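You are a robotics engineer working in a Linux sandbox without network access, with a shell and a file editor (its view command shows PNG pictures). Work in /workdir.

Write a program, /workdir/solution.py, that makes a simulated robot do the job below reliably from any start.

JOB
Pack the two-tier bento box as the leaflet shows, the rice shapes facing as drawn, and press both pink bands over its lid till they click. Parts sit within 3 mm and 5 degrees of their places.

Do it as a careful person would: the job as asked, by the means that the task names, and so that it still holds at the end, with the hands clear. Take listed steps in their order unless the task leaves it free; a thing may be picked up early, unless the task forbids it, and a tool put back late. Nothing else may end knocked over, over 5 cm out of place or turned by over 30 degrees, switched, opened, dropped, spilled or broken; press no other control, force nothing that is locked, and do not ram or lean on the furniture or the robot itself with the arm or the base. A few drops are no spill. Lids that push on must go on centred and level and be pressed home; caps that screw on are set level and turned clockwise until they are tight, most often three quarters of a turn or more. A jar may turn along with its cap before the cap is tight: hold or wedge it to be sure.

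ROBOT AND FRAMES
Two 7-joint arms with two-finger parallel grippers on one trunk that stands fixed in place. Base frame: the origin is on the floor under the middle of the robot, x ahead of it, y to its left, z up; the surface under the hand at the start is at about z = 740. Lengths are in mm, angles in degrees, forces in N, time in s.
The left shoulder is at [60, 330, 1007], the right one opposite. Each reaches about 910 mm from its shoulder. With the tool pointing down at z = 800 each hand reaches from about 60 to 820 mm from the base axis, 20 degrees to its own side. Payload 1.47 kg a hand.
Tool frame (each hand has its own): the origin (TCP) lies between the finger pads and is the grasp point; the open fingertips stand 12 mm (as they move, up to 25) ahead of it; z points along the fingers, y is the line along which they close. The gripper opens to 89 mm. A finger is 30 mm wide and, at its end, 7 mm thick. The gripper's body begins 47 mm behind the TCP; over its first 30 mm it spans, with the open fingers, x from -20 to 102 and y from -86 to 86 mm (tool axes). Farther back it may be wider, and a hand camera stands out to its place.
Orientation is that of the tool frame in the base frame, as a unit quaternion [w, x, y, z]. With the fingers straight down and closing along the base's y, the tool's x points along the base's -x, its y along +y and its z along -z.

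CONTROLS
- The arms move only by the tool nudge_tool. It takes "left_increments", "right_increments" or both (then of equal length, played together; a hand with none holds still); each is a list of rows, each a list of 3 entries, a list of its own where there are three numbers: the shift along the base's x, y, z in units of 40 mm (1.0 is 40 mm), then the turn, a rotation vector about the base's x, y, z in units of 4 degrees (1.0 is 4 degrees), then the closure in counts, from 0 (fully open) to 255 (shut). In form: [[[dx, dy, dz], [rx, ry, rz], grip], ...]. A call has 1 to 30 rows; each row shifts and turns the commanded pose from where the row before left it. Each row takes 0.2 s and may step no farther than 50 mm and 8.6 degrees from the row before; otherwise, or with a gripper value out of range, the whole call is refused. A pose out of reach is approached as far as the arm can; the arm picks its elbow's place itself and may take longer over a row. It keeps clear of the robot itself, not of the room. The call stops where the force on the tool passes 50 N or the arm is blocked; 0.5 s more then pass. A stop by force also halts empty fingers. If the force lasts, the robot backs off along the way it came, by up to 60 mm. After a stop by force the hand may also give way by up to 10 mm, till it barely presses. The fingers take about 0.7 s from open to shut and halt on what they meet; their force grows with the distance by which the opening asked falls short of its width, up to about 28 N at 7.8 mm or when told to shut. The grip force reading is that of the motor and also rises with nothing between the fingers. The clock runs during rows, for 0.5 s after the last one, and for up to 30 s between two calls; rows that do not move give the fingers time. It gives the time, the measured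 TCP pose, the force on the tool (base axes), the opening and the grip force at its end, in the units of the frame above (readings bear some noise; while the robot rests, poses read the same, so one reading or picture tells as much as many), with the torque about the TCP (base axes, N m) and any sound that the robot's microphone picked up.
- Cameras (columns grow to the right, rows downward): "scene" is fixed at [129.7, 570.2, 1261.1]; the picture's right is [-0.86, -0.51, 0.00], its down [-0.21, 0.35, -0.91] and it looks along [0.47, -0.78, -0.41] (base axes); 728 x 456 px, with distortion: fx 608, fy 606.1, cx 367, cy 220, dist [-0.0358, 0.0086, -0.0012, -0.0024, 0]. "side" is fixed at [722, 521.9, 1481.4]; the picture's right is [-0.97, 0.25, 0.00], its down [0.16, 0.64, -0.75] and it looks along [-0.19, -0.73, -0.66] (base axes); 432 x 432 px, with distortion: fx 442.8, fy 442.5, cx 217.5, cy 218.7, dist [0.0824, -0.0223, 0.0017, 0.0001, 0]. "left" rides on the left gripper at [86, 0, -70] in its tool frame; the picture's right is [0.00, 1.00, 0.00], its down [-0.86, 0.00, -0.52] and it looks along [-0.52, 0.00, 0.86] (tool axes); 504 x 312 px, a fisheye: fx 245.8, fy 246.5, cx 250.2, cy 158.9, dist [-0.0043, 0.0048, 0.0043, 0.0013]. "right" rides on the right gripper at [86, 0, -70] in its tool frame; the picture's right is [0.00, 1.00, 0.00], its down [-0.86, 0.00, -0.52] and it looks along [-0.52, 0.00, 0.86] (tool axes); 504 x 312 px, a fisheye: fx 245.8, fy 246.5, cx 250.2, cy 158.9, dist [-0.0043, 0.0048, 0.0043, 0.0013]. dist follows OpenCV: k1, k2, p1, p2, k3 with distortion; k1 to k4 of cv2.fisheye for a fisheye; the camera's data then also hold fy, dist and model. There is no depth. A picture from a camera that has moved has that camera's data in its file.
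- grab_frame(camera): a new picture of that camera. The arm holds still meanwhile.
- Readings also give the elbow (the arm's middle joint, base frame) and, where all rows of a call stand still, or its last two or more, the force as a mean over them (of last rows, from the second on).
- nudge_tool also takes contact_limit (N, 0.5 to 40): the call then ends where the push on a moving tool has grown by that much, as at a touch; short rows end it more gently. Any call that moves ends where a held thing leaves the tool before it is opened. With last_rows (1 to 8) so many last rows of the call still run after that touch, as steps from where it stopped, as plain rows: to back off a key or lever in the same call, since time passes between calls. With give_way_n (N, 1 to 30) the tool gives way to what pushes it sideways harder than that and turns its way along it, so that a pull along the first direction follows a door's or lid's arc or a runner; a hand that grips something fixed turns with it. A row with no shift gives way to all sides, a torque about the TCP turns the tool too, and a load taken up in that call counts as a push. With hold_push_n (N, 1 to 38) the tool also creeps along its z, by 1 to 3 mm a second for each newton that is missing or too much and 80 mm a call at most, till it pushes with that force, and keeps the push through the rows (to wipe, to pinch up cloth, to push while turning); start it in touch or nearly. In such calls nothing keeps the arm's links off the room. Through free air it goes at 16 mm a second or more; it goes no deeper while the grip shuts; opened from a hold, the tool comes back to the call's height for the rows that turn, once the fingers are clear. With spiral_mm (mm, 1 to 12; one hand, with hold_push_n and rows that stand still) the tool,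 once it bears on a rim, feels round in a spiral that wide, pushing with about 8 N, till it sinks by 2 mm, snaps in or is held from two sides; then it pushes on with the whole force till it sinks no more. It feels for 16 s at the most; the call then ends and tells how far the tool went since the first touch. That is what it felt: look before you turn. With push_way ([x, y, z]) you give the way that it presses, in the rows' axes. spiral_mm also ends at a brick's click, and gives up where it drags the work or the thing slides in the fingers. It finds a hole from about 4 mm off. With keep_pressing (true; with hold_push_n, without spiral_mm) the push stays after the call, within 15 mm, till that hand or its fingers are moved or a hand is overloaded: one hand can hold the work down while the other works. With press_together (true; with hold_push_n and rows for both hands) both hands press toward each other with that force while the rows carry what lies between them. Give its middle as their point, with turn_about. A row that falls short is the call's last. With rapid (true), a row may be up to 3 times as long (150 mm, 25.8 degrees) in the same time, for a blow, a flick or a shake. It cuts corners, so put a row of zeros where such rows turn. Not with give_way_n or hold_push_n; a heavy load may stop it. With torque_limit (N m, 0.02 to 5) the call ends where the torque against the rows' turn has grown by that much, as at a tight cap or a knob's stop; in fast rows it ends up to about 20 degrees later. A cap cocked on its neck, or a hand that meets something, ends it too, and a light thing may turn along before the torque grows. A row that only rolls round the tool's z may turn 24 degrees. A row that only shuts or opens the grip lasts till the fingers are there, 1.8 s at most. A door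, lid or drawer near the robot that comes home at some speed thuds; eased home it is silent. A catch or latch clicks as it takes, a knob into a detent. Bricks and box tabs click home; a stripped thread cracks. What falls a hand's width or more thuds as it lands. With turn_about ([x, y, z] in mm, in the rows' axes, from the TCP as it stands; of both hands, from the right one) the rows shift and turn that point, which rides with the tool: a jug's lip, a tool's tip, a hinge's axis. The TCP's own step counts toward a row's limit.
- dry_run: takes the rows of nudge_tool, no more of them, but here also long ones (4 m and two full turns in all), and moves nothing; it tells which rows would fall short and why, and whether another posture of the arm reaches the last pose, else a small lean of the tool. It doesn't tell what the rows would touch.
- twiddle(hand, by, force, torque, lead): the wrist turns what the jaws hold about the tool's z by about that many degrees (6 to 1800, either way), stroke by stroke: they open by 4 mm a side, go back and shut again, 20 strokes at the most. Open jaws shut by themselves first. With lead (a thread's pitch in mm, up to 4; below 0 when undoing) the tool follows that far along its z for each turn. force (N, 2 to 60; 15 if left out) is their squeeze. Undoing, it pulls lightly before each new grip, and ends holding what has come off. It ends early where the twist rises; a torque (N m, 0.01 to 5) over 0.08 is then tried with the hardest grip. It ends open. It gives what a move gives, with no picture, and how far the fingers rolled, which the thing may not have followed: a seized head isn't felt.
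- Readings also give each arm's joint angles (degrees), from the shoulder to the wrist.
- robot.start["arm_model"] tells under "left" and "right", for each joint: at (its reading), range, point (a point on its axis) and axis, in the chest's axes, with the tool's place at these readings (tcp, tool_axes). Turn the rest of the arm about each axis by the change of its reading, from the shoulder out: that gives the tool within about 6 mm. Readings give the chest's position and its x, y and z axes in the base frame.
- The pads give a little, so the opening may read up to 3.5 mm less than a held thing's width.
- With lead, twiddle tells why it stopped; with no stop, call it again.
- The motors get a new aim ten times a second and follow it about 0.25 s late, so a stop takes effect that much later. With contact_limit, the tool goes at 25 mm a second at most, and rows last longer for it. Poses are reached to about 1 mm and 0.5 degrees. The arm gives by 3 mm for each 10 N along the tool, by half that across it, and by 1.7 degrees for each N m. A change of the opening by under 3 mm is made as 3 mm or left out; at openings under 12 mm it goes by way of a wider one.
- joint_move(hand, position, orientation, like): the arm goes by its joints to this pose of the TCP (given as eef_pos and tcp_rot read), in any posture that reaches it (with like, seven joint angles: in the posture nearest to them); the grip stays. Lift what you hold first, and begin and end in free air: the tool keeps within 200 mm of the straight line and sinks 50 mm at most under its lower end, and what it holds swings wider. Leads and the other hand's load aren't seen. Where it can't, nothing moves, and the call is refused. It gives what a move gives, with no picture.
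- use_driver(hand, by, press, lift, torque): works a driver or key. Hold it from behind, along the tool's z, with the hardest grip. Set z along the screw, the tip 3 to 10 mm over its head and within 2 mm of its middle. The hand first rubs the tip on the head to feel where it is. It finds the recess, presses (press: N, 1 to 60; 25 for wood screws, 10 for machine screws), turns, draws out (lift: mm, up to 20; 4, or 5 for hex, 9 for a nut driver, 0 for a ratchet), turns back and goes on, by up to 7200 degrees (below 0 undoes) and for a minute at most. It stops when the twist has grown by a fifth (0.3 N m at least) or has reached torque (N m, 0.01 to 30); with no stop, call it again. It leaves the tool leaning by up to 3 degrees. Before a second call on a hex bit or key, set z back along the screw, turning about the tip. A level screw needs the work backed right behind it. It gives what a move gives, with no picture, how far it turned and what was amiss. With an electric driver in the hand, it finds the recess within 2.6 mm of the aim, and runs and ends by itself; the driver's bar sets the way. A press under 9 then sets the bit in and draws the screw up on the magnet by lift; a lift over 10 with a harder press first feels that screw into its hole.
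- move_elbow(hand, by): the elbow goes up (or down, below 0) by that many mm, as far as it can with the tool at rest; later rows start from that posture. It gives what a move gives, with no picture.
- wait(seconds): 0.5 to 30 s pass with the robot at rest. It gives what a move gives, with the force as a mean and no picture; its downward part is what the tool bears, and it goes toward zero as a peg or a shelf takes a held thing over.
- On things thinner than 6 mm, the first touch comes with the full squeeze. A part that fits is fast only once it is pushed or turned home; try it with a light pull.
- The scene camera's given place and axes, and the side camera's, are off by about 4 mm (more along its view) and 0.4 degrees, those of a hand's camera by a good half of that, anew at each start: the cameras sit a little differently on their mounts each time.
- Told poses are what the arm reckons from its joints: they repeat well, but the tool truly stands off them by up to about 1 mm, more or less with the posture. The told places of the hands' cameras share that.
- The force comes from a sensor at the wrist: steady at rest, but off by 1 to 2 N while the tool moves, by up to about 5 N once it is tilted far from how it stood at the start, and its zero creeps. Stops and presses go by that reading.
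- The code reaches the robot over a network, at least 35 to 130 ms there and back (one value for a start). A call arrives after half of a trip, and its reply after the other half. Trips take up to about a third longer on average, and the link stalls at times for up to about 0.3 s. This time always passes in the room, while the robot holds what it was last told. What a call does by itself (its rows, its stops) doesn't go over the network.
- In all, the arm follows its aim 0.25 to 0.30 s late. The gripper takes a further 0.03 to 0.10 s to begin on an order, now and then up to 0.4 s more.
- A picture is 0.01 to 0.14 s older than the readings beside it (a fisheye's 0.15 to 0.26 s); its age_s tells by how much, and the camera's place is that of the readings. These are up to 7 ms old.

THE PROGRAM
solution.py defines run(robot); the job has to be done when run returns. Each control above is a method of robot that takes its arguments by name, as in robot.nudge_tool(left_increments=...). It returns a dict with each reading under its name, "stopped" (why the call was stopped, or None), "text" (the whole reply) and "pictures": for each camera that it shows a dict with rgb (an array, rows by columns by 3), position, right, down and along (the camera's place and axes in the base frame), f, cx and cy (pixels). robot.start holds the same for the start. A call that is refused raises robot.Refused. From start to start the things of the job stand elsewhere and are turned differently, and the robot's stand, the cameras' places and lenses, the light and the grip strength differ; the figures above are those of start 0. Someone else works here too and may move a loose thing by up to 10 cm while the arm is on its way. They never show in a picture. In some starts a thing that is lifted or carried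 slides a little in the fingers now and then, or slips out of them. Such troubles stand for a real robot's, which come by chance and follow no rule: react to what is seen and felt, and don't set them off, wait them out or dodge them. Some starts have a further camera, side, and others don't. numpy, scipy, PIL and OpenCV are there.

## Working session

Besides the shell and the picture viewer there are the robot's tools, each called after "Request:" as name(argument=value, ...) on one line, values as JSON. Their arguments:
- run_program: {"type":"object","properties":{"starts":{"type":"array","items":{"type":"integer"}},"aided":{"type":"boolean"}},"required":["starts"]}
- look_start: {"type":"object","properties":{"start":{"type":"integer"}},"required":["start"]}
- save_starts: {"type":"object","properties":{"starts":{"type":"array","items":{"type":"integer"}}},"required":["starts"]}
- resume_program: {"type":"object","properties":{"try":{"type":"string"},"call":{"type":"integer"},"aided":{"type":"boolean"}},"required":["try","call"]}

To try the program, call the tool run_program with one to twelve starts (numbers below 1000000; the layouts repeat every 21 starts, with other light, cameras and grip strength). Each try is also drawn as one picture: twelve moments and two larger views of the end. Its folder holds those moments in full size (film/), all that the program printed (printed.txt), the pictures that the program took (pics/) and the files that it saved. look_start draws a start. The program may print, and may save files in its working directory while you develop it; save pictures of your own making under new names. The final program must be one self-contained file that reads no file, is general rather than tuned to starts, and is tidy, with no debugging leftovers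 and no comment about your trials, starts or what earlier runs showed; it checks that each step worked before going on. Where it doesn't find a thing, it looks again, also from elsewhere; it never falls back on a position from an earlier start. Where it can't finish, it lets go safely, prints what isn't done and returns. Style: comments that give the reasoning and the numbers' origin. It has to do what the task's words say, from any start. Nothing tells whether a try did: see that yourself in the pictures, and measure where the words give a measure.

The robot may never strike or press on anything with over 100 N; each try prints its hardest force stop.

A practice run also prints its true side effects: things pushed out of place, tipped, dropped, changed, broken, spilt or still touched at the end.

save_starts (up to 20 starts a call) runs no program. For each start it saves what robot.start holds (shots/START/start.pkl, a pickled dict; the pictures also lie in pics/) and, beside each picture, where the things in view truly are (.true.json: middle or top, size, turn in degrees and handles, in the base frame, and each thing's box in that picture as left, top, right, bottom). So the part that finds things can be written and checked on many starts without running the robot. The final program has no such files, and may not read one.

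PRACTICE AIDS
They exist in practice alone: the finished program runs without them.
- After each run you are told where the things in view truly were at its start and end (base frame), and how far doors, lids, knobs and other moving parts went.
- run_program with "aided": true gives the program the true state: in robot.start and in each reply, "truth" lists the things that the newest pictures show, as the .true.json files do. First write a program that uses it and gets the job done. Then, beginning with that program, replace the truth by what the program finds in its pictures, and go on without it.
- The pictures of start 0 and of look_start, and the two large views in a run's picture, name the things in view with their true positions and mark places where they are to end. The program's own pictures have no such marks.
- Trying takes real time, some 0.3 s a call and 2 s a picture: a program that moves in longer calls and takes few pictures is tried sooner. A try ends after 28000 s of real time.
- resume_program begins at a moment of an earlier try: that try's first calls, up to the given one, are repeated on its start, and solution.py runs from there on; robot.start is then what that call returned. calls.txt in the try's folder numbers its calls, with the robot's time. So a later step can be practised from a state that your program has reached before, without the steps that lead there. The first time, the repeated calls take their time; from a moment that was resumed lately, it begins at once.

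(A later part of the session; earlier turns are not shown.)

```bash
cd /workdir && cat src/g_job.py
```

```text
# -------------------------------------------------------------------------------------- the job

# Pictures are aimed 10 degrees above the optical axis, where the fingers hide nothing.
SIGHT = turn(y=-21)[:3, 2]
# Points all over the part of the table that the hands reach.
SURVEY = {'left': [(430, 40), (520, 170), (740, 120), (650, -20)],
          'right': [(400, -420), (400, -180), (500, -330), (620, -200), (820, -230), (720, -330), (830, -440),
                    (620, -440)]}
# Both arms reach here from all sides, and the kit stands farther out.
WORKPLACE = (350, -40)
# Food that has to be gripped anew is stood about this far from the box.
ASIDE = (60, -200)
# A fit with less merit than this is not believed.
SURE = .16
# Parts may be 3 mm and 5 degrees off; measuring them takes up to 1 mm and 1.3 degrees of that.
ALLOWED, WANTED = np.array([3, 5]), np.array([2, 3.7])


class Job:
    def __init__(self, robot):
        self.world = World()
        self.hands = [Hand(side, robot, self.world) for side in ('left', 'right')]
        self.hands[0].other, self.hands[1].other = self.hands[::-1]
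        self.hand = self.hands[1]
        # The box and all that is in it or on it.
        self.stack = []
        # The part that each step has packed.
        self.done = {}
        self.errors = {}
        # The carry that was begun last.
        self.plan = Carry(self.hand, None, Jaws(OPEN, 0, 0, 0))

    # ------------------------------------------------------------------------------- looking

    def use(self, hand):
        """One hand works while the other rests."""
        hand.other.park()
        self.hand = hand

    def hand_costs(self):
        return [(hand, float(hand is not self.hand)) for hand in self.hands]

    def face(self, point, reach, slant=0, earlier=(), hands=None):
        """Brings a camera to see a point from some distance and slant, and from another side
        than the earlier pictures did; if from straight above, then turned another way."""
        for reach in reach + np.array([0, 35, 80, 150]):
            options, found = [], []
            for (hand, cost), yaw, lean in itertools.product(hands or self.hand_costs(), range(0, 360, 30),
                                                             (-30, -10, 5, 21, 50)):
                tool = turn(z=yaw) @ turn(y=lean) @ DOWN
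                sight = tool[:3, :3] @ SIGHT
                cost += abs(angle_between(sight, -UP) - slant) / 12 + 4 * hidden(
                    point[None], point - reach * sight, self.world.between(point))[0]
                for picture in earlier:
                    apart = (sight, point - picture.eye) if slant else (tool[:3, 1], picture.tool[:3, 1])
                    cost += max((50 if slant else 90) - angle_between(*apart), 0) / 8
                options.append((cost, hand, shift(*point - reach * sight) @ tool @ shift(*-MOUNT[:3, 3])))
            for cost, hand, tool in sorted(options, key=lambda option: option[0]):
                if found and cost > min(option[0] for option in found):
                    break
                posture = hand.gap(tool) >= MARGIN and hand.posture(tool)
                if posture:
                    found.append((cost + posture[1], hand, tool))
            for _, hand, tool in sorted(found, key=lambda option: option[0])[:3]:
                self.use(hand)
                if hand.route(tool):
                    return hand.travel(tool)
        raise Setback('no camera gets there')

    def picture_of(self, *view):
        self.face(*view)
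        return self.hand.look()

    def pictures_of(self, count, point, reach, slant=0, earlier=(), hands=None):
        """The earlier pictures and so many new ones."""
        pictures = list(earlier)
        for _ in range(count):
            pictures.append(self.picture_of(point, reach, slant, pictures, hands))
        return pictures

    def survey(self):
        """Finds the room's bounds and every part of the kit."""
        world, right, pictures = self.world, self.hands[1], []
        world.reset()
        right.go(shift(y=max(-300 - right.tool[1, 3], 0)) @ right.aim)
        right.settle()
        for hand in self.hands:
            frames = []
            for x, y in SURVEY[hand.side]:
                self.face(np.array([x, y, TABLE]), 300, 15, hands=[(hand, 0)])
                frames.append(hand.frame())
            hand.mount, hand.white = find_mount(frames), find_white(frames)
            pictures += [Picture(frame, hand.mount, hand.white) for frame in frames]
        world.find_wall(pictures)
        world.find_leaflets(pictures)
        for kinds in KIT:
            found = world.search(kinds, pictures)
            if len(found) < len(kinds):
                pictures += self.sweep()
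                found = world.search(kinds, pictures)
            if len(found) < len(kinds) and kinds != ['tray']:
                raise Setback(f'a part is missing ({" or ".join(set(kinds))})')
            world.things += found
            world.mark_left()
        world.add_rack(pictures)
        world.find_left(pictures)
        world.floor = TABLE

    def sweep(self):
        """New pictures of the whole table, from elsewhere."""
        return [self.picture_of(np.array([x + 30, y, TABLE]), 270, 30) for aims in SURVEY.values() for x, y in aims]

    def leads(self, thing):
        """Lists of poses at which a thing may be: round each place where it may have left the
        hand or been moved from, and at last anywhere on the table."""
        for x, y in [pose[:2, 3] for pose in thing.traces[:2] + [thing.pose]]:
            pictures = self.pictures_of(3, np.array([x, y, TABLE]), 300, 15)
            yield self.world.search_again(thing, pictures, (x, y), 150)
        yield self.world.search_again(thing, self.sweep(), thing.pose[:2, 3], 1000)

    def examine(self, thing, pose):
        """The best fit for a thing about a pose, and the close pictures that it was made from."""
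        was, thing.pose, near = thing.pose, pose, []
        try:
            # What does not plainly stand is also looked at from lower down.
            for slant in (25, 42):
                near = self.pictures_of(2, thing.middle, 150 + thing.shape.radius, slant, near)
                result = max(self.world.explain(thing, near, *thing.middle[:2], yaw_of(pose)),
                             self.world.refine(thing, pose, near), key=credit)
                if result.merit < .5 * SURE or result.merit > 1.5 * SURE and tilt_of(result.pose) < 50:
                    break
        finally:
            thing.pose = was
        return result, near

    def locate(self, thing):
        """Measures a loose thing from near by. A long part that was moved lengthwise still fits
        about half as well as at the survey, so then the surroundings are searched for a better
        fit, as they are after a grasp has failed."""
        was, leads, good = thing.pose, self.leads(thing), max(.6 * thing.score, .8 * SURE)
        result, near = (Fit(None), []) if thing.missing else self.examine(thing, was)
        doubt = bool(thing.tried) or result.merit < good and thing.kind not in FOOD
        while doubt or result.merit < .8 * SURE:
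            poses, doubt = next(leads, None), False
            if poses is None:
                raise Setback(f'the {thing.kind} is not to be seen')
            for pose in poses:
                result, near = max((result, near), self.examine(thing, pose), key=lambda found: found[0].merit)
                if result.merit > good:
                    break
        thing.steady = bool(thing.pictures) and distance(was, result.pose) < 3
        thing.pose, thing.pictures, thing.missing, thing.traces = result.pose, near, False, []
        if tilt_of(thing.pose) > 50:
            thing.fallen = True
        if thing.fallen and thing.kind in SLICES and self.is_reversed(thing, was):
            thing.pose = thing.pose @ thing.shape.upside_down
        self.world.mark_left()

    def is_reversed(self, thing, was):
        """Whether what was fitted as a slice's top is its foot. One that lies is taken to point as
        it was laid. A top has a dot or a spiral, which gives rings of over 2, while a plain foot
        gives about 1. A heart's foot only shows two thirds of the top's roughness, so it is compared
        with the other heart, through the same camera."""
        if tilt_of(thing.pose) > 50:
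            return thing.pose[:3, 2] @ was[:3, 2] < 0

        def rate(measure, which, count):
            top, hands = which.pose @ shift(z=which.shape.height), list(zip(self.hands, (20, 0)))
            return np.mean([measure(picture, top) for picture in self.pictures_of(count, top[:3, 3], 115, hands=hands)])

        if thing.kind != 'heart':
            return rate(rings, thing, 1) < 1.5
        twin, = (other for other in self.world.of('heart') if other is not thing)
        return rate(roughness, thing, 3) < .8 * rate(roughness, twin, 3)

    def measure_stack(self, holder, picture):
        """Fits the holder in a picture, and all that is packed goes with it. Returns whether it
        was where it had been. Moved lengthwise it would still fit in part, most of all if by just
        one compartment. Where its ends hardly show, it has to fit twice as well as that."""
        result, *rivals = (fit(holder, holder.pose @ shift(x), [picture], self.world.things, STANDING, WIDE, picture)
                           for x in (0, -56.6, 56.6))
        needed = max(rival.support for rival in rivals) * (1 if result.all_round else 2)
        found = result.merit > .7 * SURE and result.support > needed
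        motion = (result.pose if found else self.find_stack(holder)) @ inverse(holder.pose)
        for thing in self.stack:
            thing.pose = motion @ thing.pose
        holder.unseated |= not found
        return found

    def find_stack(self, holder):
        """Looks down from higher up and from three sides, keeping whatever the hand holds as it
        hangs. A load may hide all but the top of the picture, so that is aimed at the box."""
        hand, pictures = self.hand, []
        x, y = holder.pose[:2, 3]
        in_view = MOUNT[:3, 3] + 270 * turn(y=-10)[:3, 2]
        upright = turn(*rotation_between(np.eye(4), hand.tool)) @ shift(*-in_view)
        for yaw in (0, 90, -90, 180, 45, -45, 135, -135):
            tool = shift(x, y, holder.skin[2][2]) @ turn(z=yaw) @ upright
            if len(pictures) < 3 and tool[0, 3] > x - 60 and hand.route(tool):
                hand.travel(tool)
                pictures.append(hand.look())
        loose = [thing for thing in self.world.things if thing not in self.stack and thing is not hand.load]
        grid = cells((x - 210, x + 210), (y - 210, y + 210))
        red = section(grid, holder.pose[2, 3] + holder.shape.section, pictures, lambda p: p.share('red'), loose)
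        # Whoever moved the box is taken not to have turned it round.
        starts = [shift(x, y, holder.pose[2, 3]) @ turn(z=wrap(yaw - yaw_of(holder.pose), 180) + yaw_of(holder.pose))
                  for _, x, y, yaw in spots(holder.shape, grid, *red, 3)]
        best = max((fit(holder, start, pictures, loose, STANDING, (12, 9, 6, 4, 2, 2)) for start in starts),
                   key=lambda result: result.merit, default=Fit(None))
        if best.merit < .5 * SURE:
            raise Setback('the box is not to be seen')
        return best.pose

    # ------------------------------------------------------------------------------ carrying

    def loose(self):
        return [thing for thing in self.world.of(*GRASPS) if thing not in self.stack]

    def take(self, plan):
        hand, thing, jaws, world = plan.hand, plan.thing, plan.jaws, self.world
        thing.tried.append(plan)
        self.use(hand)
        hand.set_jaws(jaws.wide)
        tool = thing.pose @ inverse(plan.held)
        hand.travel(backed_off(tool, HOVER), then=tool)
        picture = hand.look()
        freedom = FREE if 5 < tilt_of(thing.pose) < 50 else NEARLY_STANDING
        result = fit(thing, thing.pose, thing.pictures + [picture], world.things, freedom, anchor=picture)
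        here = fit(thing, result.pose, [picture], world.things, STANDING, (3, 2), picture)
        seen = max(here.edges, here.merit) > .14 and (here.all_round or thing.kind not in ('box', 'tier', 'lid'))
        if not (seen and distance(here.pose, thing.pose) < 9 or thing.steady):
            raise Setback(f'the {thing.kind} has moved')
        thing.pose, thing.pictures, self.plan, plan.origin = result.pose, [], plan, result.pose
        tool = thing.pose @ inverse(plan.held)
        hand.go(backed_off(tool, 25))
        if 0 < jaws.wide - jaws.width < 3:
            # With so little to spare, one finger comes down first, 3 mm outside, and pushes the
            # thing on by 2 mm. All the play is then left for the other finger.
            first_tip, pushed = carry(tool, np.array([0, jaws.wide / 2, 12])), shift(*-3 * tool[:2, 1])
            rocked = shift(z=.5) @ about(first_tip, turn(*5 * np.cross(UP, tool[:3, 1]))) @ tool
            hand.go(inverse(pushed) @ shift(z=10) @ rocked)
            hand.move(inverse(pushed) @ rocked, 3, contact_limit=4)
            hand.move(pushed @ rocked, 2, contact_limit=6)
            thing.pose, tool = pushed @ thing.pose, pushed @ tool
        # In a tight place the fingers may brush something on the last millimetres.
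        hand.move(tool, 5, contact_limit=5)
        if distance(hand.tool, tool) > 2.5:
            raise Setback(f'something is in the way at the {thing.kind}')
        hand.grasp(thing, jaws, plan.held)
        hand.go(shift(z=10) @ hand.aim, 5)
        hand.go(shift(z=HOVER - 10) @ hand.aim)
        if hand.gap(hand.tool) < 3:
            self.recover()
        thing.tried = []

    def check_load(self):
        """A part that slips out over its place is taken to have fallen into it, until it is inspected.
        A ball may roll into a cup from farther off. A slice is always searched for, since it may have
        turned over."""
        thing, step = self.hand.load, self.plan.step
        if thing and self.hand.lost_load():
            self.hand.load, thing.fallen, thing.unseated = None, True, thing.kind in FEEL
            thing.traces = [thing.traces[0] if len(thing.traces) > 1 else thing.pose, thing.traces[-1]]
            within = 120 if thing.kind in BALLS else 0 if thing.kind in SLICES else 15
            if step and np.linalg.norm((thing.traces[0] - self.place_of(step))[:2, 3]) < within:
                self.note_packed(step, thing)
            else:
                thing.pose, thing.missing = self.world.set_down(thing, thing.traces[0])[-1], True
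            self.hand.open(self.plan.jaws.loose)
            raise Setback(f'the {thing.kind} has slipped out')

    def let_go(self):
        hand = self.hand
        hand.release(self.plan.jaws.loose)
        # A finger that held a band by a leg has the bar over it.
        if self.plan.thing.kind == 'band' and tilt_of(hand.aim @ DOWN) > 30:
< truncated lines 279-410 >
...mbda thing: (thing.passed_over, not thing.fallen, distance(thing.pose, holder.pose)))
        goals, aside = [(holder.pose @ pose, 0) for pose in releases(step)], holder.middle[:2] + ASIDE
        for _ in range(5):
            self.locate(thing)
            upright, off = tilt_of(thing.pose) < 5, inverse(self.place_of(step)) @ thing.pose
            # What has fallen near to its place only has to be slid there.
            if (upright and thing.kind in FOOD and (np.abs(off[:3, 3]) < (15, 20, 3)).all()
                    and abs(wrap(yaw_of(off), thing.shape.repeat or 1)) < WANTED[1] - 1):
                self.note_packed(step, thing)
                thing.pose = thing.pose @ off
                return None
            direct = thing.kind not in FOOD or (upright and len(thing.tried) < 2)
            if direct and (plan := plan_carry(self.hand_costs(), thing, goals, True)):
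                plan.step, plan.release = step, inverse(holder.pose) @ plan.goal
                return self.take(plan)
            if upright and thing.kind not in FOOD and self.make_room(thing, goals, True):
                continue
            stands = self.stands(thing, aside)
            if not (self.set_aside(thing, stands, goals) or self.make_room(thing, stands, False)):
                # Food that fell against a wall of the holder is slid to where the fingers fit.
                x, y, _ = carry(inverse(holder.pose), thing.middle)
                if thing.kind not in FOOD or abs(x) > 83 or abs(y) > 44:
                    break
                own = abs(x - step.place[0]) < 28
                self.drag(thing, holder.pose @ shift(57 * round(x / 57), .5 * own * step.place[1]))
        thing.passed_over += 1
        raise Setback(f'no hand can take the {step.kind}')

    def vantage(self, holder, over):
        """The pose near to one over the holder from which the holder is measured best."""
        hand, best = self.hand, (np.inf, over)
        load = Thing(hand.load.kind, hand.load.pose)
        for x, y, z in itertools.product((0, -35, -70, 35), (0, -50, 50), (0, 30)):
            tool = shift(*(turn(z=yaw_of(over @ DOWN)) @ DOWN)[:3, :3] @ (x, y, -z)) @ over
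            load.pose = tool @ hand.held
            view = View(hand.lens, tool, hand.opening, hand.mount)
            cost = uncertainty(holder, view, self.stack + [load]) + max(FRONT - load.middle[0], 0) / 100
            # A ball is best held over its own cup.
            cost += np.linalg.norm((x, y, z)) / (80 if load.kind in BALLS else 250)
            if cost < best[0] and hand.gap(tool) >= MARGIN and hand.posture(tool):
                best = cost, tool
        return best[1]

    def insert(self, step, holder):
        hand, thing, release, food = self.hand, self.hand.load, self.plan.release, step.kind in FOOD
        rise = max(part.skin[2][2] for part in self.stack) + 18 - (holder.pose @ release)[2, 3]
        for _ in range(3):
            hand.travel(self.vantage(holder, shift(z=rise) @ holder.pose @ release @ inverse(hand.held)))
            if self.measure_stack(holder, hand.look()):
                break
        self.check_load()
        tool = holder.pose @ release @ inverse(hand.held)
        self.plan.offers += 1
        # With a ball the fingers fill the compartment. They pass the rim 8 mm before the divider's
        # top, so coming in at a slant gives them more room at both.
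        aside = holder.pose[:2, 0] * 4 * (step.kind in BALLS)
        hand.go(shift(*aside, rise) @ tool)
        hand.go(shift(*aside, rise - 12) @ tool, 6)
        # Hard parts are pressed lightly onto their seats. Food may touch down a little early.
        stopped = hand.move(shift(z=-3 * (not food)) @ tool, 4, contact_limit=4 if food else 5)
        self.check_load()
        # A part may have slid down by some 6 mm in the jaws, and the tier and the lid stand as much
        # too high if they miss their seat. Which it was is felt later.
        high = hand.tool[2, 3] - tool[2, 3]
        if 'left the tool' in (stopped or '') or high > (9 if food else 14):
            raise Setback(f'the {step.kind} does not go in')
        thing.unseated |= not hand.press() if step.kind == 'band' else high > 2.5 and not food
        self.note_packed(step, thing)
        self.let_go()

    def place_of(self, step):
        return self.world.of(step.holder)[0].pose @ shift(*step.place)

    def note_packed(self, step, thing):
        thing.pose, self.done[step] = self.place_of(step), thing
        self.stack.append(thing)
        self.world.of(step.holder)[0].contents[step] = thing
        if step.kind == 'cup':
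            thing.shape = PACKED_CUP

    def unpack(self, step, holder):
        thing = self.done.pop(step)
        self.stack.remove(thing)
        thing.shape = SHAPES[thing.kind]
        del holder.contents[step]

    def point_at(self, thing, spot, touches=TOUCHES):
        """Brings the fingertips of a hand over a spot on a thing. Returns the hand and its pose on it."""
        def cost(option):
            (hand, more), touch = option
            return more + touch.cost + difficulty(hand, spot @ touch.pose, *touch.jaws[:2], thing, 1)

        best = (hand, _), touch = min(itertools.product(self.hand_costs(), touches), key=cost)
        if cost(best) == np.inf:
            raise Setback(f'the fingertips have no room on the {thing.kind}')
        tool = spot @ touch.pose
        self.use(hand)
        hand.set_jaws(touch.jaws.width)
        hand.travel(shift(z=HOVER) @ tool, then=tool)
        return hand, tool

    def press_home(self, thing):
        """Feels whether a part is down on its seat. A band is pressed on till it clicks."""
        for point in FEEL[thing.kind]:
            hand, tool = self.point_at(thing, thing.pose @ shift(*point))
            hand.move(shift(z=-3) @ tool, 4, contact_limit=4)
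            thing.unseated = hand.tool[2, 3] - tool[2, 3] > 3 or thing.kind == 'band' and not hand.press()
            hand.go(shift(z=HOVER) @ tool)
            if thing.unseated:
                break
        return not thing.unseated

    def inspect(self, step, holder, pictures=()):
        """Measures a packed part and its holder in the same picture, so that the arm's error drops
        out. Returns how far it is from its place in mm and degrees, or None if it is not there.
        Glare may mislead, so a part counts as misplaced only on the median of three pictures."""
        thing, pictures, offs = self.done[step], list(pictures), []
        # The tier and the lid hide what they stand on, and cannot sit aside on it.
        covers = step.kind in ('tier', 'lid')
        for i in range(3):
            if i == len(pictures):
                top = carry(thing.pose, thing.shape.height * UP)
                pictures.append(self.picture_of(top, 125 + thing.shape.radius, 0, pictures))
            picture = pictures[i]
            if self.measure_stack(thing if covers else holder, picture) and covers:
                return np.zeros(2)
            if step.kind in BALLS:
                pose = self.find_ball(thing, picture)
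            else:
                result = fit(thing, thing.pose, [picture], self.stack, STANDING, WIDE, picture)
                pose = result.pose if result.merit > (1.2 if thing.fallen else .6) * SURE else None
            if pose is not None:
                off = inverse(self.place_of(step)) @ pose
                # A band's legs leave it no play across the box.
                offs.append((*off[:2, 3] * (1, step.kind != 'band'), wrap(yaw_of(off), thing.shape.repeat or 1e-6)))
                x, y, yaw = np.median(offs, 0)
                error = np.array([np.hypot(x, y), abs(yaw)])
                thing.pose, thing.pictures = self.place_of(step) @ shift(x, y) @ turn(z=yaw), pictures
                if (error < WANTED * (1 if len(offs) > 1 else .7)).all():
                    break
        return error if offs else None

    def find_ball(self, thing, picture):
        """The pose of a ball in whichever cup it lies, or None. In falling it may have pushed that."""
        cups = [self.done[cup] for step, cup in CUP_OF.items() if self.done.get(step, thing) is thing]
        for cup in sorted(cups, key=lambda cup: distance(cup.pose, thing.pose)):
            there = fit(cup, cup.pose, [picture], self.stack, STANDING, (13, *WIDE), picture).pose
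            if (pose := ball_in_cup(thing, there, picture)) is not None:
                cup.pose = there
                return pose
        return None

    def drag(self, thing, goal):
        """Slides food with the fingertips on its top. Food and arm give by 0.8 mm a newton
        together, so 2.5 mm deep is a push of 3 N. Into a cup the fingertips fit with 1.5 mm of play."""
        way = (carry(goal, thing.shape.middle) - thing.middle) * (1, 1, 0)
        depth, play = (4.5, 1.5) if thing.kind == 'cup' and tilt_of(thing.pose) < 50 else (2.5, 0)
        hand, tool = self.point_at(thing, shift(*thing.middle[:2], thing.skin[2][2] - depth) @ turn(z=yaw_of(goal)))
        hand.go(shift(z=8) @ tool)
        # After a stop the hand gives way till it barely presses.
        if hand.move(tool, 2, contact_limit=4):
            hand.move(shift(z=-1) @ hand.aim, 1)
        hand.move(shift(*way + play * unit(way)) @ hand.aim, 1, contact_limit=5)
        hand.go(shift(z=10) @ hand.aim, 3)
        hand.go(shift(z=HOVER) @ hand.aim)
        hand.set_jaws(OPEN)
        thing.pose, thing.pictures = shift(*way[:2]) @ thing.pose, []

    def lift_ball(self, step, holder, again):
        """Takes a ball out of a cup, to pack it again or else to set it aside. The fingers fill the
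        compartment from side to side, so they only open to 25 mm once their bosses are past the
        divider's top, and they bring the ball to the middle as they shut."""
        thing = self.done[step]
        middle = shift(step.place[0], (inverse(holder.pose) @ thing.pose)[1, 3], step.place[2])
        hand, tool = self.point_at(thing, holder.pose @ middle, DIPS)
        held, jaws = inverse(tool) @ holder.pose @ middle, GRASPS[step.kind][0].jaws._replace(wide=25)
        if not self.measure_stack(holder, hand.look()):
            raise Setback('the box has moved')
        tool = holder.pose @ middle @ inverse(held)
        hand.go(shift(*holder.pose[:2, 0] * 4, 42) @ tool)
        hand.move(shift(z=3.3) @ tool, 4, contact_limit=4)
        hand.shut(jaws.wide)
        hand.move(tool, 2, contact_limit=4)
        if hand.tool[2, 3] - tool[2, 3] > 2.2:
            hand.go(shift(z=HOVER) @ tool, 10)
            self.drag(thing, holder.pose @ middle)
            raise Setback(f'the {step.kind} was under a finger')
        hand.grasp(thing, jaws, held)
        self.unpack(step, holder)
        plan = self.plan = Carry(hand, thing, jaws, held)
        plan.origin = plan.goal = self.stand_for_load(holder.middle[:2] + ASIDE, thing.pose)
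        if again:
            plan.step, plan.release = step, releases(step)[0]
        hand.go(shift(z=HOVER) @ hand.aim, 5)

    def prepare(self, step, holder):
        """Sees to what a step's part goes into. A cup can only be set right while it is empty."""
        self.resume_carry()
        if self.hand.load and self.plan.step != step:
            self.pack(self.plan.step)
        if not self.hand.load:
            if step.holder == 'tier' and step.kind != 'lid' and (holder.unseated or TIER not in self.done):
                self.pack(TIER)
            if step in CUP_OF and step not in self.done:
                self.pack(CUP_OF[step])

    def pack(self, step):
        """Sees to it that a step's part is in its place, correcting it up to four times."""
        (holder,), cup = self.world.of(step.holder), CUP_OF.get(step)
        for correction in range(5):
            self.prepare(step, holder)
            if step not in self.done and not self.hand.load:
                self.fetch(step, holder)
            if step not in self.done:
                self.insert(step, holder)
            thing, error = self.done[step], self.inspect(step, holder)
            errors = {step: error}
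            if cup and error is not None and (cup_error := self.inspect(cup, holder, thing.pictures)) is not None:
                errors[cup] = cup_error
            near = error is not None and (correction == 4 or (list(errors.values()) < WANTED).all())
            clicked = step.kind == 'band' and self.plan.hand.clicked
            if clicked or near and (not thing.unseated or self.press_home(thing)):
                self.errors.update(errors)
                return
            if error is None:
                self.unpack(step, holder)
                thing.missing = thing.fallen = True
                break
            if cup:
                self.lift_ball(step, holder, (errors.get(cup, 0) < WANTED).all())
            elif step.kind in FOOD and error[1] < WANTED[1]:
                self.drag(thing, self.place_of(step))
            else:
                self.unpack(step, holder)
                self.fetch(step, holder)
        raise Setback(f'the {step.kind} is not in its place')

    def pack_all(self):
        for i, step in enumerate(STEPS):
            # The fingers may have pushed earlier parts or lifted the tier, so all are seen to before
            # they are covered.
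            if step.kind == 'lid':
                self.done[TIER].unseated = True
            if step.kind in ('tier', 'lid'):
                for earlier in STEPS[:i - 1]:
                    if earlier.holder == step.holder and earlier.kind in FOOD and earlier not in CUP_OF.values():
                        self.persist(self.pack, earlier)
            self.persist(self.pack, step)

    def finish(self):
        """Stands back whatever is still held and takes both hands away."""
        if self.hand.load:
            self.put_down(self.plan.origin)
        for hand in self.hand, self.hand.other:
            hand.park()

    def report(self):
        missing = [step.kind for step in STEPS if step not in self.done]
        doubtful = [step.kind for step in self.done if step not in self.errors or (self.errors[step] > ALLOWED).any()]
        if missing:
            print(f'Not packed: {", ".join(missing)}.')
        if doubtful:
            print(f'Packed, but perhaps not within 3 mm and 5 degrees: {", ".join(doubtful)}.')
        if not missing and not doubtful:
            off, turned = np.max(list(self.errors.values()), 0)
            print(f'Packed, and both bands clicked. No part measures over {off:.1f} mm or {turned:.1f} degrees off.')


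def run(robot):
    job = Job(robot)
    try:
        job.persist(job.survey)
        job.persist(job.bring_box)
        job.pack_all()
    except Setback as setback:
        print(f'Giving up: {setback}.')
    finally:
        try:
            job.persist(job.finish)
        except Setback as setback:
            print(f'The hands are not clear: {setback}.')
        job.report()
```

```bash
cd /workdir && sed -n 275,412p src/g_job.py
```

```text
        hand = self.hand
        hand.release(self.plan.jaws.loose)
        # A finger that held a band by a leg has the bar over it.
        if self.plan.thing.kind == 'band' and tilt_of(hand.aim @ DOWN) > 30:
            hand.go(hand.aim @ shift(z=-30), 5)
        hand.go(backed_off(hand.aim, 15), 5)
        hand.go(backed_off(hand.aim, HOVER - 15))

    def stands(self, thing, near, yaws=range(0, 360, 45)):
        """Poses for letting a thing go on clear parts of the table, with their costs. Food rights
        itself from a tilt of 15 degrees, which spares the hand that much of a steep lean. One grasp
        turns a thing by a quarter at most, and by less in a tight or far place, so it may have to be
        laid down on the way, at a cost of 100 for each quarter turn that is left."""
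        tilts = [(np.eye(4), 0)]
        if tilt_of(thing.pose) > 50:
            tilts += [(side, 100) for side in thing.shape.sides]
        if thing.kind in FOOD:
            tilts += [(turn(x=15) @ tilt, cost + 2 + cost / 50) for tilt, cost in tilts]
            tilts += [(turn(*lean), 2) for lean in ((0, 15), (0, -15), (-15, 0))]
        if tilt_of(thing.pose) > 130:
            tilts.append((OVER, 200))
        places = self.world.clear_places(thing, near, turn(z=yaws[0]))
        level = TABLE + (1 if thing.kind in FOOD else -.5)
        return [(shift(x, y, level - carry(tilt, thing.shape.corners)[:, 2].min()) @ turn(z=yaw) @ tilt, cost + more)
                for tilt, more in tilts for x, y, cost in places for yaw in yaws]

    def stand_for_load(self, near, otherwise):
        """One of the stands that the hand reaches with its load as it holds it."""
        hand = self.hand
        stands = self.stands(hand.load, near, [yaw_of(hand.tool @ hand.held)])
        return next((goal for goal, _ in stands if hand.posture(goal @ inverse(hand.held))), otherwise)

    def put_down(self, goal):
        hand, thing = self.hand, self.hand.load
        self.plan.offers += 1
        hand.travel(shift(z=30) @ goal @ inverse(hand.held), then=goal @ inverse(hand.held))
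        self.check_load()
        hand.move(goal @ inverse(hand.held), 4, contact_limit=4)
        self.let_go()
        thing.pose = self.world.at_rest(thing, thing.pose)

    def resume_carry(self):
        """After a setback, what was being set aside goes on to its place. What has twice failed to
        get anywhere may have shifted in the jaws, so it is put back and taken otherwise. A divider
        would then miss the rack too, and goes onto the open table."""
        hand, plan = self.hand, self.plan
        if hand.load and plan.offers >= 2:
            plan.thing.tried = [plan]
            divider = hand.load.kind == 'divider'
            self.put_down(self.stand_for_load(plan.origin[:2, 3], plan.origin) if divider else plan.origin)
        elif hand.load and plan.step is None:
            self.put_down(plan.goal)

    def set_aside(self, thing, goals, packed=()):
        """Carries a thing to one of its stands, if possible to one from which the next grasp gets it
        on: nearer to upright, or to one of the packed poses. Returns whether there was a way."""
        plans = []
        while goals and len(plans) < 6 and (plan := plan_carry(self.hand_costs(), thing, goals, False)):
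            goal, cost = goals[plan.choice]
            there, lies = Thing(thing.kind, self.world.at_rest(thing, goal)), tilt_of(goal) > 50
            onward = [other for other in goals if other[1] < cost - 50] if lies else packed
            with self.world.without([thing]):
                if not onward or plan_carry(self.hand_costs(), there, onward, not lies):
                    plans.insert(0, plan)
                    break
            # What lies has to point another way; what stands needs another place.
            plans.append(plan)
            goals = [other for other in goals
                     if (angle_between(other[0][:3, 2], goal[:3, 2]) if lies else distance(other[0], goal)) > 30]
        if plans:
            self.take(plans[0])
            self.put_down(plans[0].goal)
        return bool(plans)

    def make_room(self, thing, goals, packing):
        """Sets aside the neighbour that is most in the way of taking a thing."""
        near = [other for other in self.loose() if other is not thing and other.kind != 'divider'
                and distance(other.pose, thing.pose) < other.shape.radius + 150]
        with self.world.without(near):
            plan = near and plan_carry(self.hand_costs(), thing, goals, packing)
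        if not plan:
            return False
        tool = thing.pose @ inverse(plan.held)
        fixed = [other for other in self.world.things if other not in near]

        def gap(other):
            with self.world.without(fixed + [third for third in near if third is not other]):
                return min(plan.hand.gap(backed_off(tool, by), plan.jaws.wide) for by in (0, 30))

        other = min(near, key=gap)
        self.locate(other)
        return self.set_aside(other, self.stands(other, (other.middle + 120 * unit(other.middle - thing.middle))[:2]))

    def recover(self):
        """Brings the hand back into free air after a setback, with its load if it still has it."""
        hand = self.hand
        hand.call('wait', seconds=.5)
        hand.aim = hand.tool
        ways_out = itertools.takewhile(hand.is_near, [backed_off(hand.tool, by) for by in range(20, 121, 20)])
        hand.move(max([hand.tool, *ways_out], key=hand.gap), 7)
        self.check_load()

    def persist(self, action, *arguments):
        """Has several goes at something."""
        for attempt in range(10):
            try:
                if attempt:
                    self.recover()
                return action(*arguments)
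            except Setback as setback:
                reason = setback
        raise reason

    # ------------------------------------------------------------------------------- packing

    def bring_box(self):
        """Where the box stands at first, only one arm may reach it, and tall parts are near."""
        box, = self.world.of('box')
        self.resume_carry()
        while distance(box.pose, shift(*WORKPLACE, TABLE)) > 30:
            self.locate(box)
            stands = self.stands(box, WORKPLACE, (-90, 90))
            if self.set_aside(box, stands):
                break
            if not self.make_room(box, stands, False):
                raise Setback('no hand can take the box')
        # The leaflet's front is the side that faces the robot.
        box.pose = box.pose @ turn(z=180 * (yaw_of(box.pose) > 0))
        self.stack = [box]
        self.measure_stack(box, self.picture_of(box.middle, 220))

    def fetch(self, step, holder):
        """Gets a part into a hand in such a way that it can be packed. Where its place allows no
        such grip, food is first stood elsewhere; for other parts room is made."""
        thing = min((thing for thing in self.loose() if thing.kind == step.kind),
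                    key=lambda thing: (thing.passed_over, not thing.fallen, distance(thing.pose, holder.pose)))
        goals, aside = [(holder.pose @ pose, 0) for pose in releases(step)], holder.middle[:2] + ASIDE
        for _ in range(5):
```

```bash
cd /workdir && cat src/z_dev.py | head -125; RUN=060; . ./f.sh; f 99 900 1500 "SETBACK|INSPECT|LOCATE|TAKE|GRASP|LIFT|DRAG|stop|PUT|ASIDE" 170 | head -90
```

```text
# ---- dev hooks
import time as _t, traceback as _tb, pickle as _pk
_K={'bento box':'box','bento lid':'lid','cherry tomato':'tomato','green divider':'divider','heart onigiri':'heart','meatball':'meatball','omelette roll':'roll','orange food cup':'cup','triangle onigiri':'triangle','upper bento tier':'tier','fish cake':'fish cake'}
def _kind(n): return _K.get(n) or ('band' if 'band' in n else 'pot' if 'pot' in n or 'sauce' in n else n)
_S={'t':0,'truth':[],'n':0,'calls':0}
_L=open('log.txt','w')
def _log(*a): print(f"{_S['t']:.0f}s c{_S['calls']} p{_S['n']}",*a,file=_L,flush=True)
def _f(p): return f"{p[0,3]:.1f},{p[1,3]:.1f},{p[2,3]:.1f} y{yaw_of(p):.1f} t{tilt_of(p):.1f}"
def _tru(th):
    c=[t for t in _S['truth'] or [] if _kind(t['name'])==th.kind]
    if not c: return None
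    m=th.middle if th.kind!='triangle' else carry(th.pose,np.array([0,4.1,13]))
    t=min(c,key=lambda t:np.linalg.norm(t['centre']-m)); return t
def _ts(th):
    t=_tru(th)
    if not t: return ''
    e=th.middle-t['centre']
    return f"| true {t['centre']} y{t['yaw']} t{t['tilt']} err {e.round(1)}"+(f" dy{wrap(yaw_of(th.pose)-t['yaw'],th.shape.repeat):.1f}" if th.shape.repeat else '')
class _R:
    def __init__(s,r): s.r=r;s.start=r.start;s.Refused=r.Refused
    def __getattr__(s,n):
        def g(**k):
            r=getattr(s.r,n)(**k);_S['calls']+=1;_S['t']=r.get('time_s',_S['t'])
            if n=='grab_frame': _S['n']+=1;_S['truth']=r.get('truth')
            if r.get('stopped') or r.get('heard'): _log('   ..',n,(r.get('stopped') or '').replace('; the commanded pose now lies on the row\'s line, as far along as the tool got','').replace('the force on the tool changed by as much as was asked','touch'),r.get('heard') or '',[ (r[h+'_eef_pos'],r[h+'_wrist_force']) for h in('left','right') if h+'_increments' in k or k.get('hand')==h])
            return r
        return g
def _wrap(cls,name,pre=None,post=None):
    o=getattr(cls,name)
    def w(*a,**k):
        if pre: pre(*a,**k)
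        r=o(*a,**k)
        if post: post(r,*a,**k)
        return r
    setattr(cls,name,w)
_fit=fit
def fit(*a,**k):
    r=_fit(*a,**k);_S['fit']=r;return r
def _m(): r=_S['fit'];return f"m{r.merit:.2f} e{r.edges:.2f} w{r.weakest:.2f}"
_fr=[]
def _frame(r,h): _fr.append({k:v for k,v in r.items() if k!='rgb'}|{'side':h.side,'joints':h.joints,'left':h.world.left,'n':_S['n'],'truth':_S['truth'],'mount':h.mount,'white':h.white,'things':[(t.kind,t.pose) for t in h.world.things],'wall':h.world.wall})
_wrap(Hand,'frame',post=_frame)
_wrap(World,'explain',post=lambda r,*a:_S.__setitem__('ex',r))
_wrap(Job,'survey',post=lambda r,j:_log('survey wall',j.world.wall,'leaf',j.world.things[0].pose[:2,3],' '.join(f"{t.kind}:{t.score:.2f}" for t in j.world.things[1:])))
_wrap(Job,'pack',pre=lambda j,s:_log('==',s.kind,s.place))
_wrap(Job,'locate',post=lambda r,j,t:_log(' locate',t.kind,_f(t.pose),f"m{_S['ex'].merit:.2f}",_ts(t)))
_wrap(Job,'set_aside',pre=lambda j,t,*a:_log(' ASIDE',t.kind))
_wrap(Job,'make_room',pre=lambda j,t,*a:_log(' ROOM',t.kind))
_wrap(Job,'take',pre=lambda j,c:_log(' take',c.hand.side,_f(c.thing.pose@inverse(c.held)@DOWN),np.array(c.jaws)))
_wrap(Hand,'grasp',pre=lambda h,t,*a:_log('  hover',_f(t.pose),_m(),_ts(t)),post=lambda r,h,*a:_log('  grip',h.opening,h.squeeze,h.force))
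_wrap(Job,'check_load',pre=lambda j:j.hand.load and _S.get('ln')!=_S['n'] and (_S.__setitem__('ln',_S['n']) or _log('  load',j.hand.opening,j.hand.squeeze,_ts(j.hand.load) if j.plan.release is not None else '')))
def _press(h,o=Hand.press):
    n=h.nudge;t=[];p=h.tool[:3,3].copy()
    def w(*a,**k): r=n(*a,**k);t.append(f"{h.tool[:3,3]-p}{h.force.round()}");return r
    h.nudge=w;r=o(h);del h.nudge;_log('  PRESS',r,*t[1::2][-6:],t[-2]);return r
Hand.press=_press
_wrap(Hand,'shut',post=lambda r,h,w:h.squeeze<1.2 and w!=24 and _log('  weak',w,h.opening,h.squeeze))
_wrap(Job,'measure_stack',post=lambda r,j,h,p:_log('  stack','' if r else 'MOVED',_f(h.pose),_m(),_ts(h)))
_wrap(Job,'let_go',pre=lambda j,*a:_log('  release',_f(j.hand.tool@j.hand.held),j.hand.force,j.hand.squeeze))
def _err(r,j,s,h,t):
    a,b=_tru(h),_tru(t);x=''
    if a and b: x=f"true {(turn(z=-yaw_of(h.pose))[:3,:3]@(np.array(b['centre'])-a['centre']-(t.kind=='triangle')*4.1*turn(z=b['yaw'])[:3,1]))[:2]-s.place[:2]} y{b['yaw']-a['yaw']} t{b['tilt']} z{b['foot_top_z'][0]}"
    _log('  RESULT',t.kind,r,_f(inverse(h.pose@shift(*s.place))@t.pose),_m() if t.kind not in BALLS else f"mo{_S['mo'][-1]:.2f}",x)
_wrap(Job,'inspect',post=lambda r,j,s,h,*a:_err(r,j,s,h,j.done[s]))
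_wrap(Job,'press_home',post=lambda r,j,t:_log(' FEEL',t.kind,r,_ts(t)))
_wrap(Job,'is_reversed',post=lambda r,j,t,w:_log(' REVERSED',t.kind,r,np.round(_S.pop('face',[]),3).tolist(),_ts(t)))
_mo=mottle
def mottle(*a): r=_mo(*a);_S['mo']=[r];return r
def _rec(f):
    def g(*a): r=f(*a);_S.setdefault('face',[]).append(r);return r
    return g
rings,roughness=_rec(rings),_rec(roughness)
_wrap(Job,'point_at',post=lambda r,j,t,*a:_log('  point',t.kind,j.hand.side,j.hand.opening,_f(r[1]@DOWN)))
_wrap(Job,'lift_ball',pre=lambda j,s,h,a:_log(' LIFT',s.kind,a))
_wrap(Job,'drag',pre=lambda j,t,g:_log(' DRAG',t.kind))
_o=Setback.__init__
def _sb(s,*a): _o(s,*a);_log(' SETBACK',a[0][:60],_m() if 'fit' in _S else '')
Setback.__init__=_sb
np.set_printoptions(precision=1,suppress=True,linewidth=200)
def _gl(r,h,j):
    d=h.joints-j;e=np.linalg.norm((forward(h.side,h.joints)[1]-forward(h.side,j)[1])[0,0]);g=h.arm_gap(forward(h.side,h.joints)[1])[0]
    if e>50 or g<0 or distance(h.tool,h.aim)>4: _log('  drift',d,f"elbow {e:.0f} gap {g:.0f} off {distance(h.tool,h.aim):.1f}")
_wrap(Hand,'glide',post=_gl)
_run=run
DRILL=None
def _drop(j,lean,h):
    H=j.hand;t=H.load;x,y,_=j.world.clear_places(t,(450,-200),np.eye(4))[0]
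    j.plan.step=None
    for yaw in range(0,360,45):
        g=shift(x,y,TABLE+h)@turn(z=yaw)@turn(*lean)@inverse(H.held)
        if H.route(g): H.travel(g);break
    t.traces.insert(0,t.pose);w=j.plan.jaws;H.open(w.wide);H.shut(w.grip);_log(' FORCED',t.kind)
    try: j.recover()
    except Setback: pass
def _drill(robot):
    j=Job(robot);j.persist(j.survey);j.persist(j.bring_box);box=j.stack[0];rng=np.random.default_rng(int(abs(j.hands[0].mount[0,3])*1e3))
    for what in DRILL:
        kind=what.rstrip('!');s=next(s for s in STEPS if s.kind==kind);s=s._replace(holder='box',place=(*s.place[:2],s.place[2]+{'box':0,'tier':39,'lid':84}[s.holder]));_log('==',what)
        try:
            if what[-1]=='!':
                t=j.world.of(kind)[0];t.fallen=True;j.is_reversed=lambda *a:j.__dict__.pop('is_reversed') and True
            else:
                j.persist(j.fetch,s,box);_drop(j,(0,25) if kind in('divider','band') else 50*unit(rng.normal(size=2)),25 if kind=='divider' else 60)
            def get():
                j.resume_carry()
                if not j.hand.load: j.fetch(s,box)
            j.persist(get);t=j.plan.thing;j.persist(lambda:j.hand.load and j.put_down(j.plan.origin));t.fallen=False;t.passed_over=9
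            j.picture_of(t.middle,200);_log(' DRILL',kind,_ts(t))
        except Setback: _log(' DRILL FAILED',kind)
    j.persist(j.finish)
def run(robot):
    t0=_t.time()
    import threading,os,sys
    def bark():
        _log('WATCHDOG',''.join(_tb.format_stack(sys._current_frames()[me]))[-1500:]);_pk.dump(_fr,open('frames.pkl','wb'));os._exit(1)
    me=threading.get_ident();dog=threading.Timer(4200,bark);dog.daemon=True;dog.start()
    try: (_drill if DRILL else _run)(_R(robot))
    except Exception: _log(_tb.format_exc()[-900:]);print('CRASH',_tb.format_exc()[-100:])
    dog.cancel();_pk.dump(_fr,open('frames.pkl','wb'))
    print(f"end {_S['t']:.0f}s calls {_S['calls']} pics {_S['n']} real {_t.time()-t0:.0f}")
942s p92 .. nudge_tool stopped in row 1 (right hand): the held thing left the tool; the commanded pose is now the measured one [([379.2, -348, 783.4], [-0.3, 0.3, 0.8])]
988s p96 SETBACK the meatball is not in its place
1080s p107 SETBACK the meatball is not in its place
1129s p114 SETBACK the jaws missed the meatball
1183s p123 .. nudge_tool stopped in row 1 (right hand): the force on the tool passed its limit at 50 N (the readings are from after the stop); the commanded pose is now t
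1225s p127 LIFT meatball True
1233s p128 .. nudge_tool stopped in row 10 (left hand): touch [([321.6, 10.7, 839.1], [-0.6, -0.6, 0.2])]
1277s p132 LIFT meatball False
1301s p133 .. nudge_tool stopped in row 3 (left hand): the held thing left the tool; the commanded pose is now the measured one [([324.7, 11.7, 849.1], [-0.6, -0.6, -0.1]
1301s p133 SETBACK the left hand did not get there (stopped in row 3 (left hand
1305s p133 SETBACK the meatball has slipped out
1317s p136 DRAG cup
1317s p136 SETBACK the fingertips have no room on the cup
1330s p139 DRAG cup
1330s p139 SETBACK the fingertips have no room on the cup
1342s p142 DRAG cup
1342s p142 SETBACK the fingertips have no room on the cup
1354s p145 DRAG cup
1354s p145 SETBACK the fingertips have no room on the cup
1370s p148 DRAG cup
1370s p148 SETBACK the fingertips have no room on the cup
```

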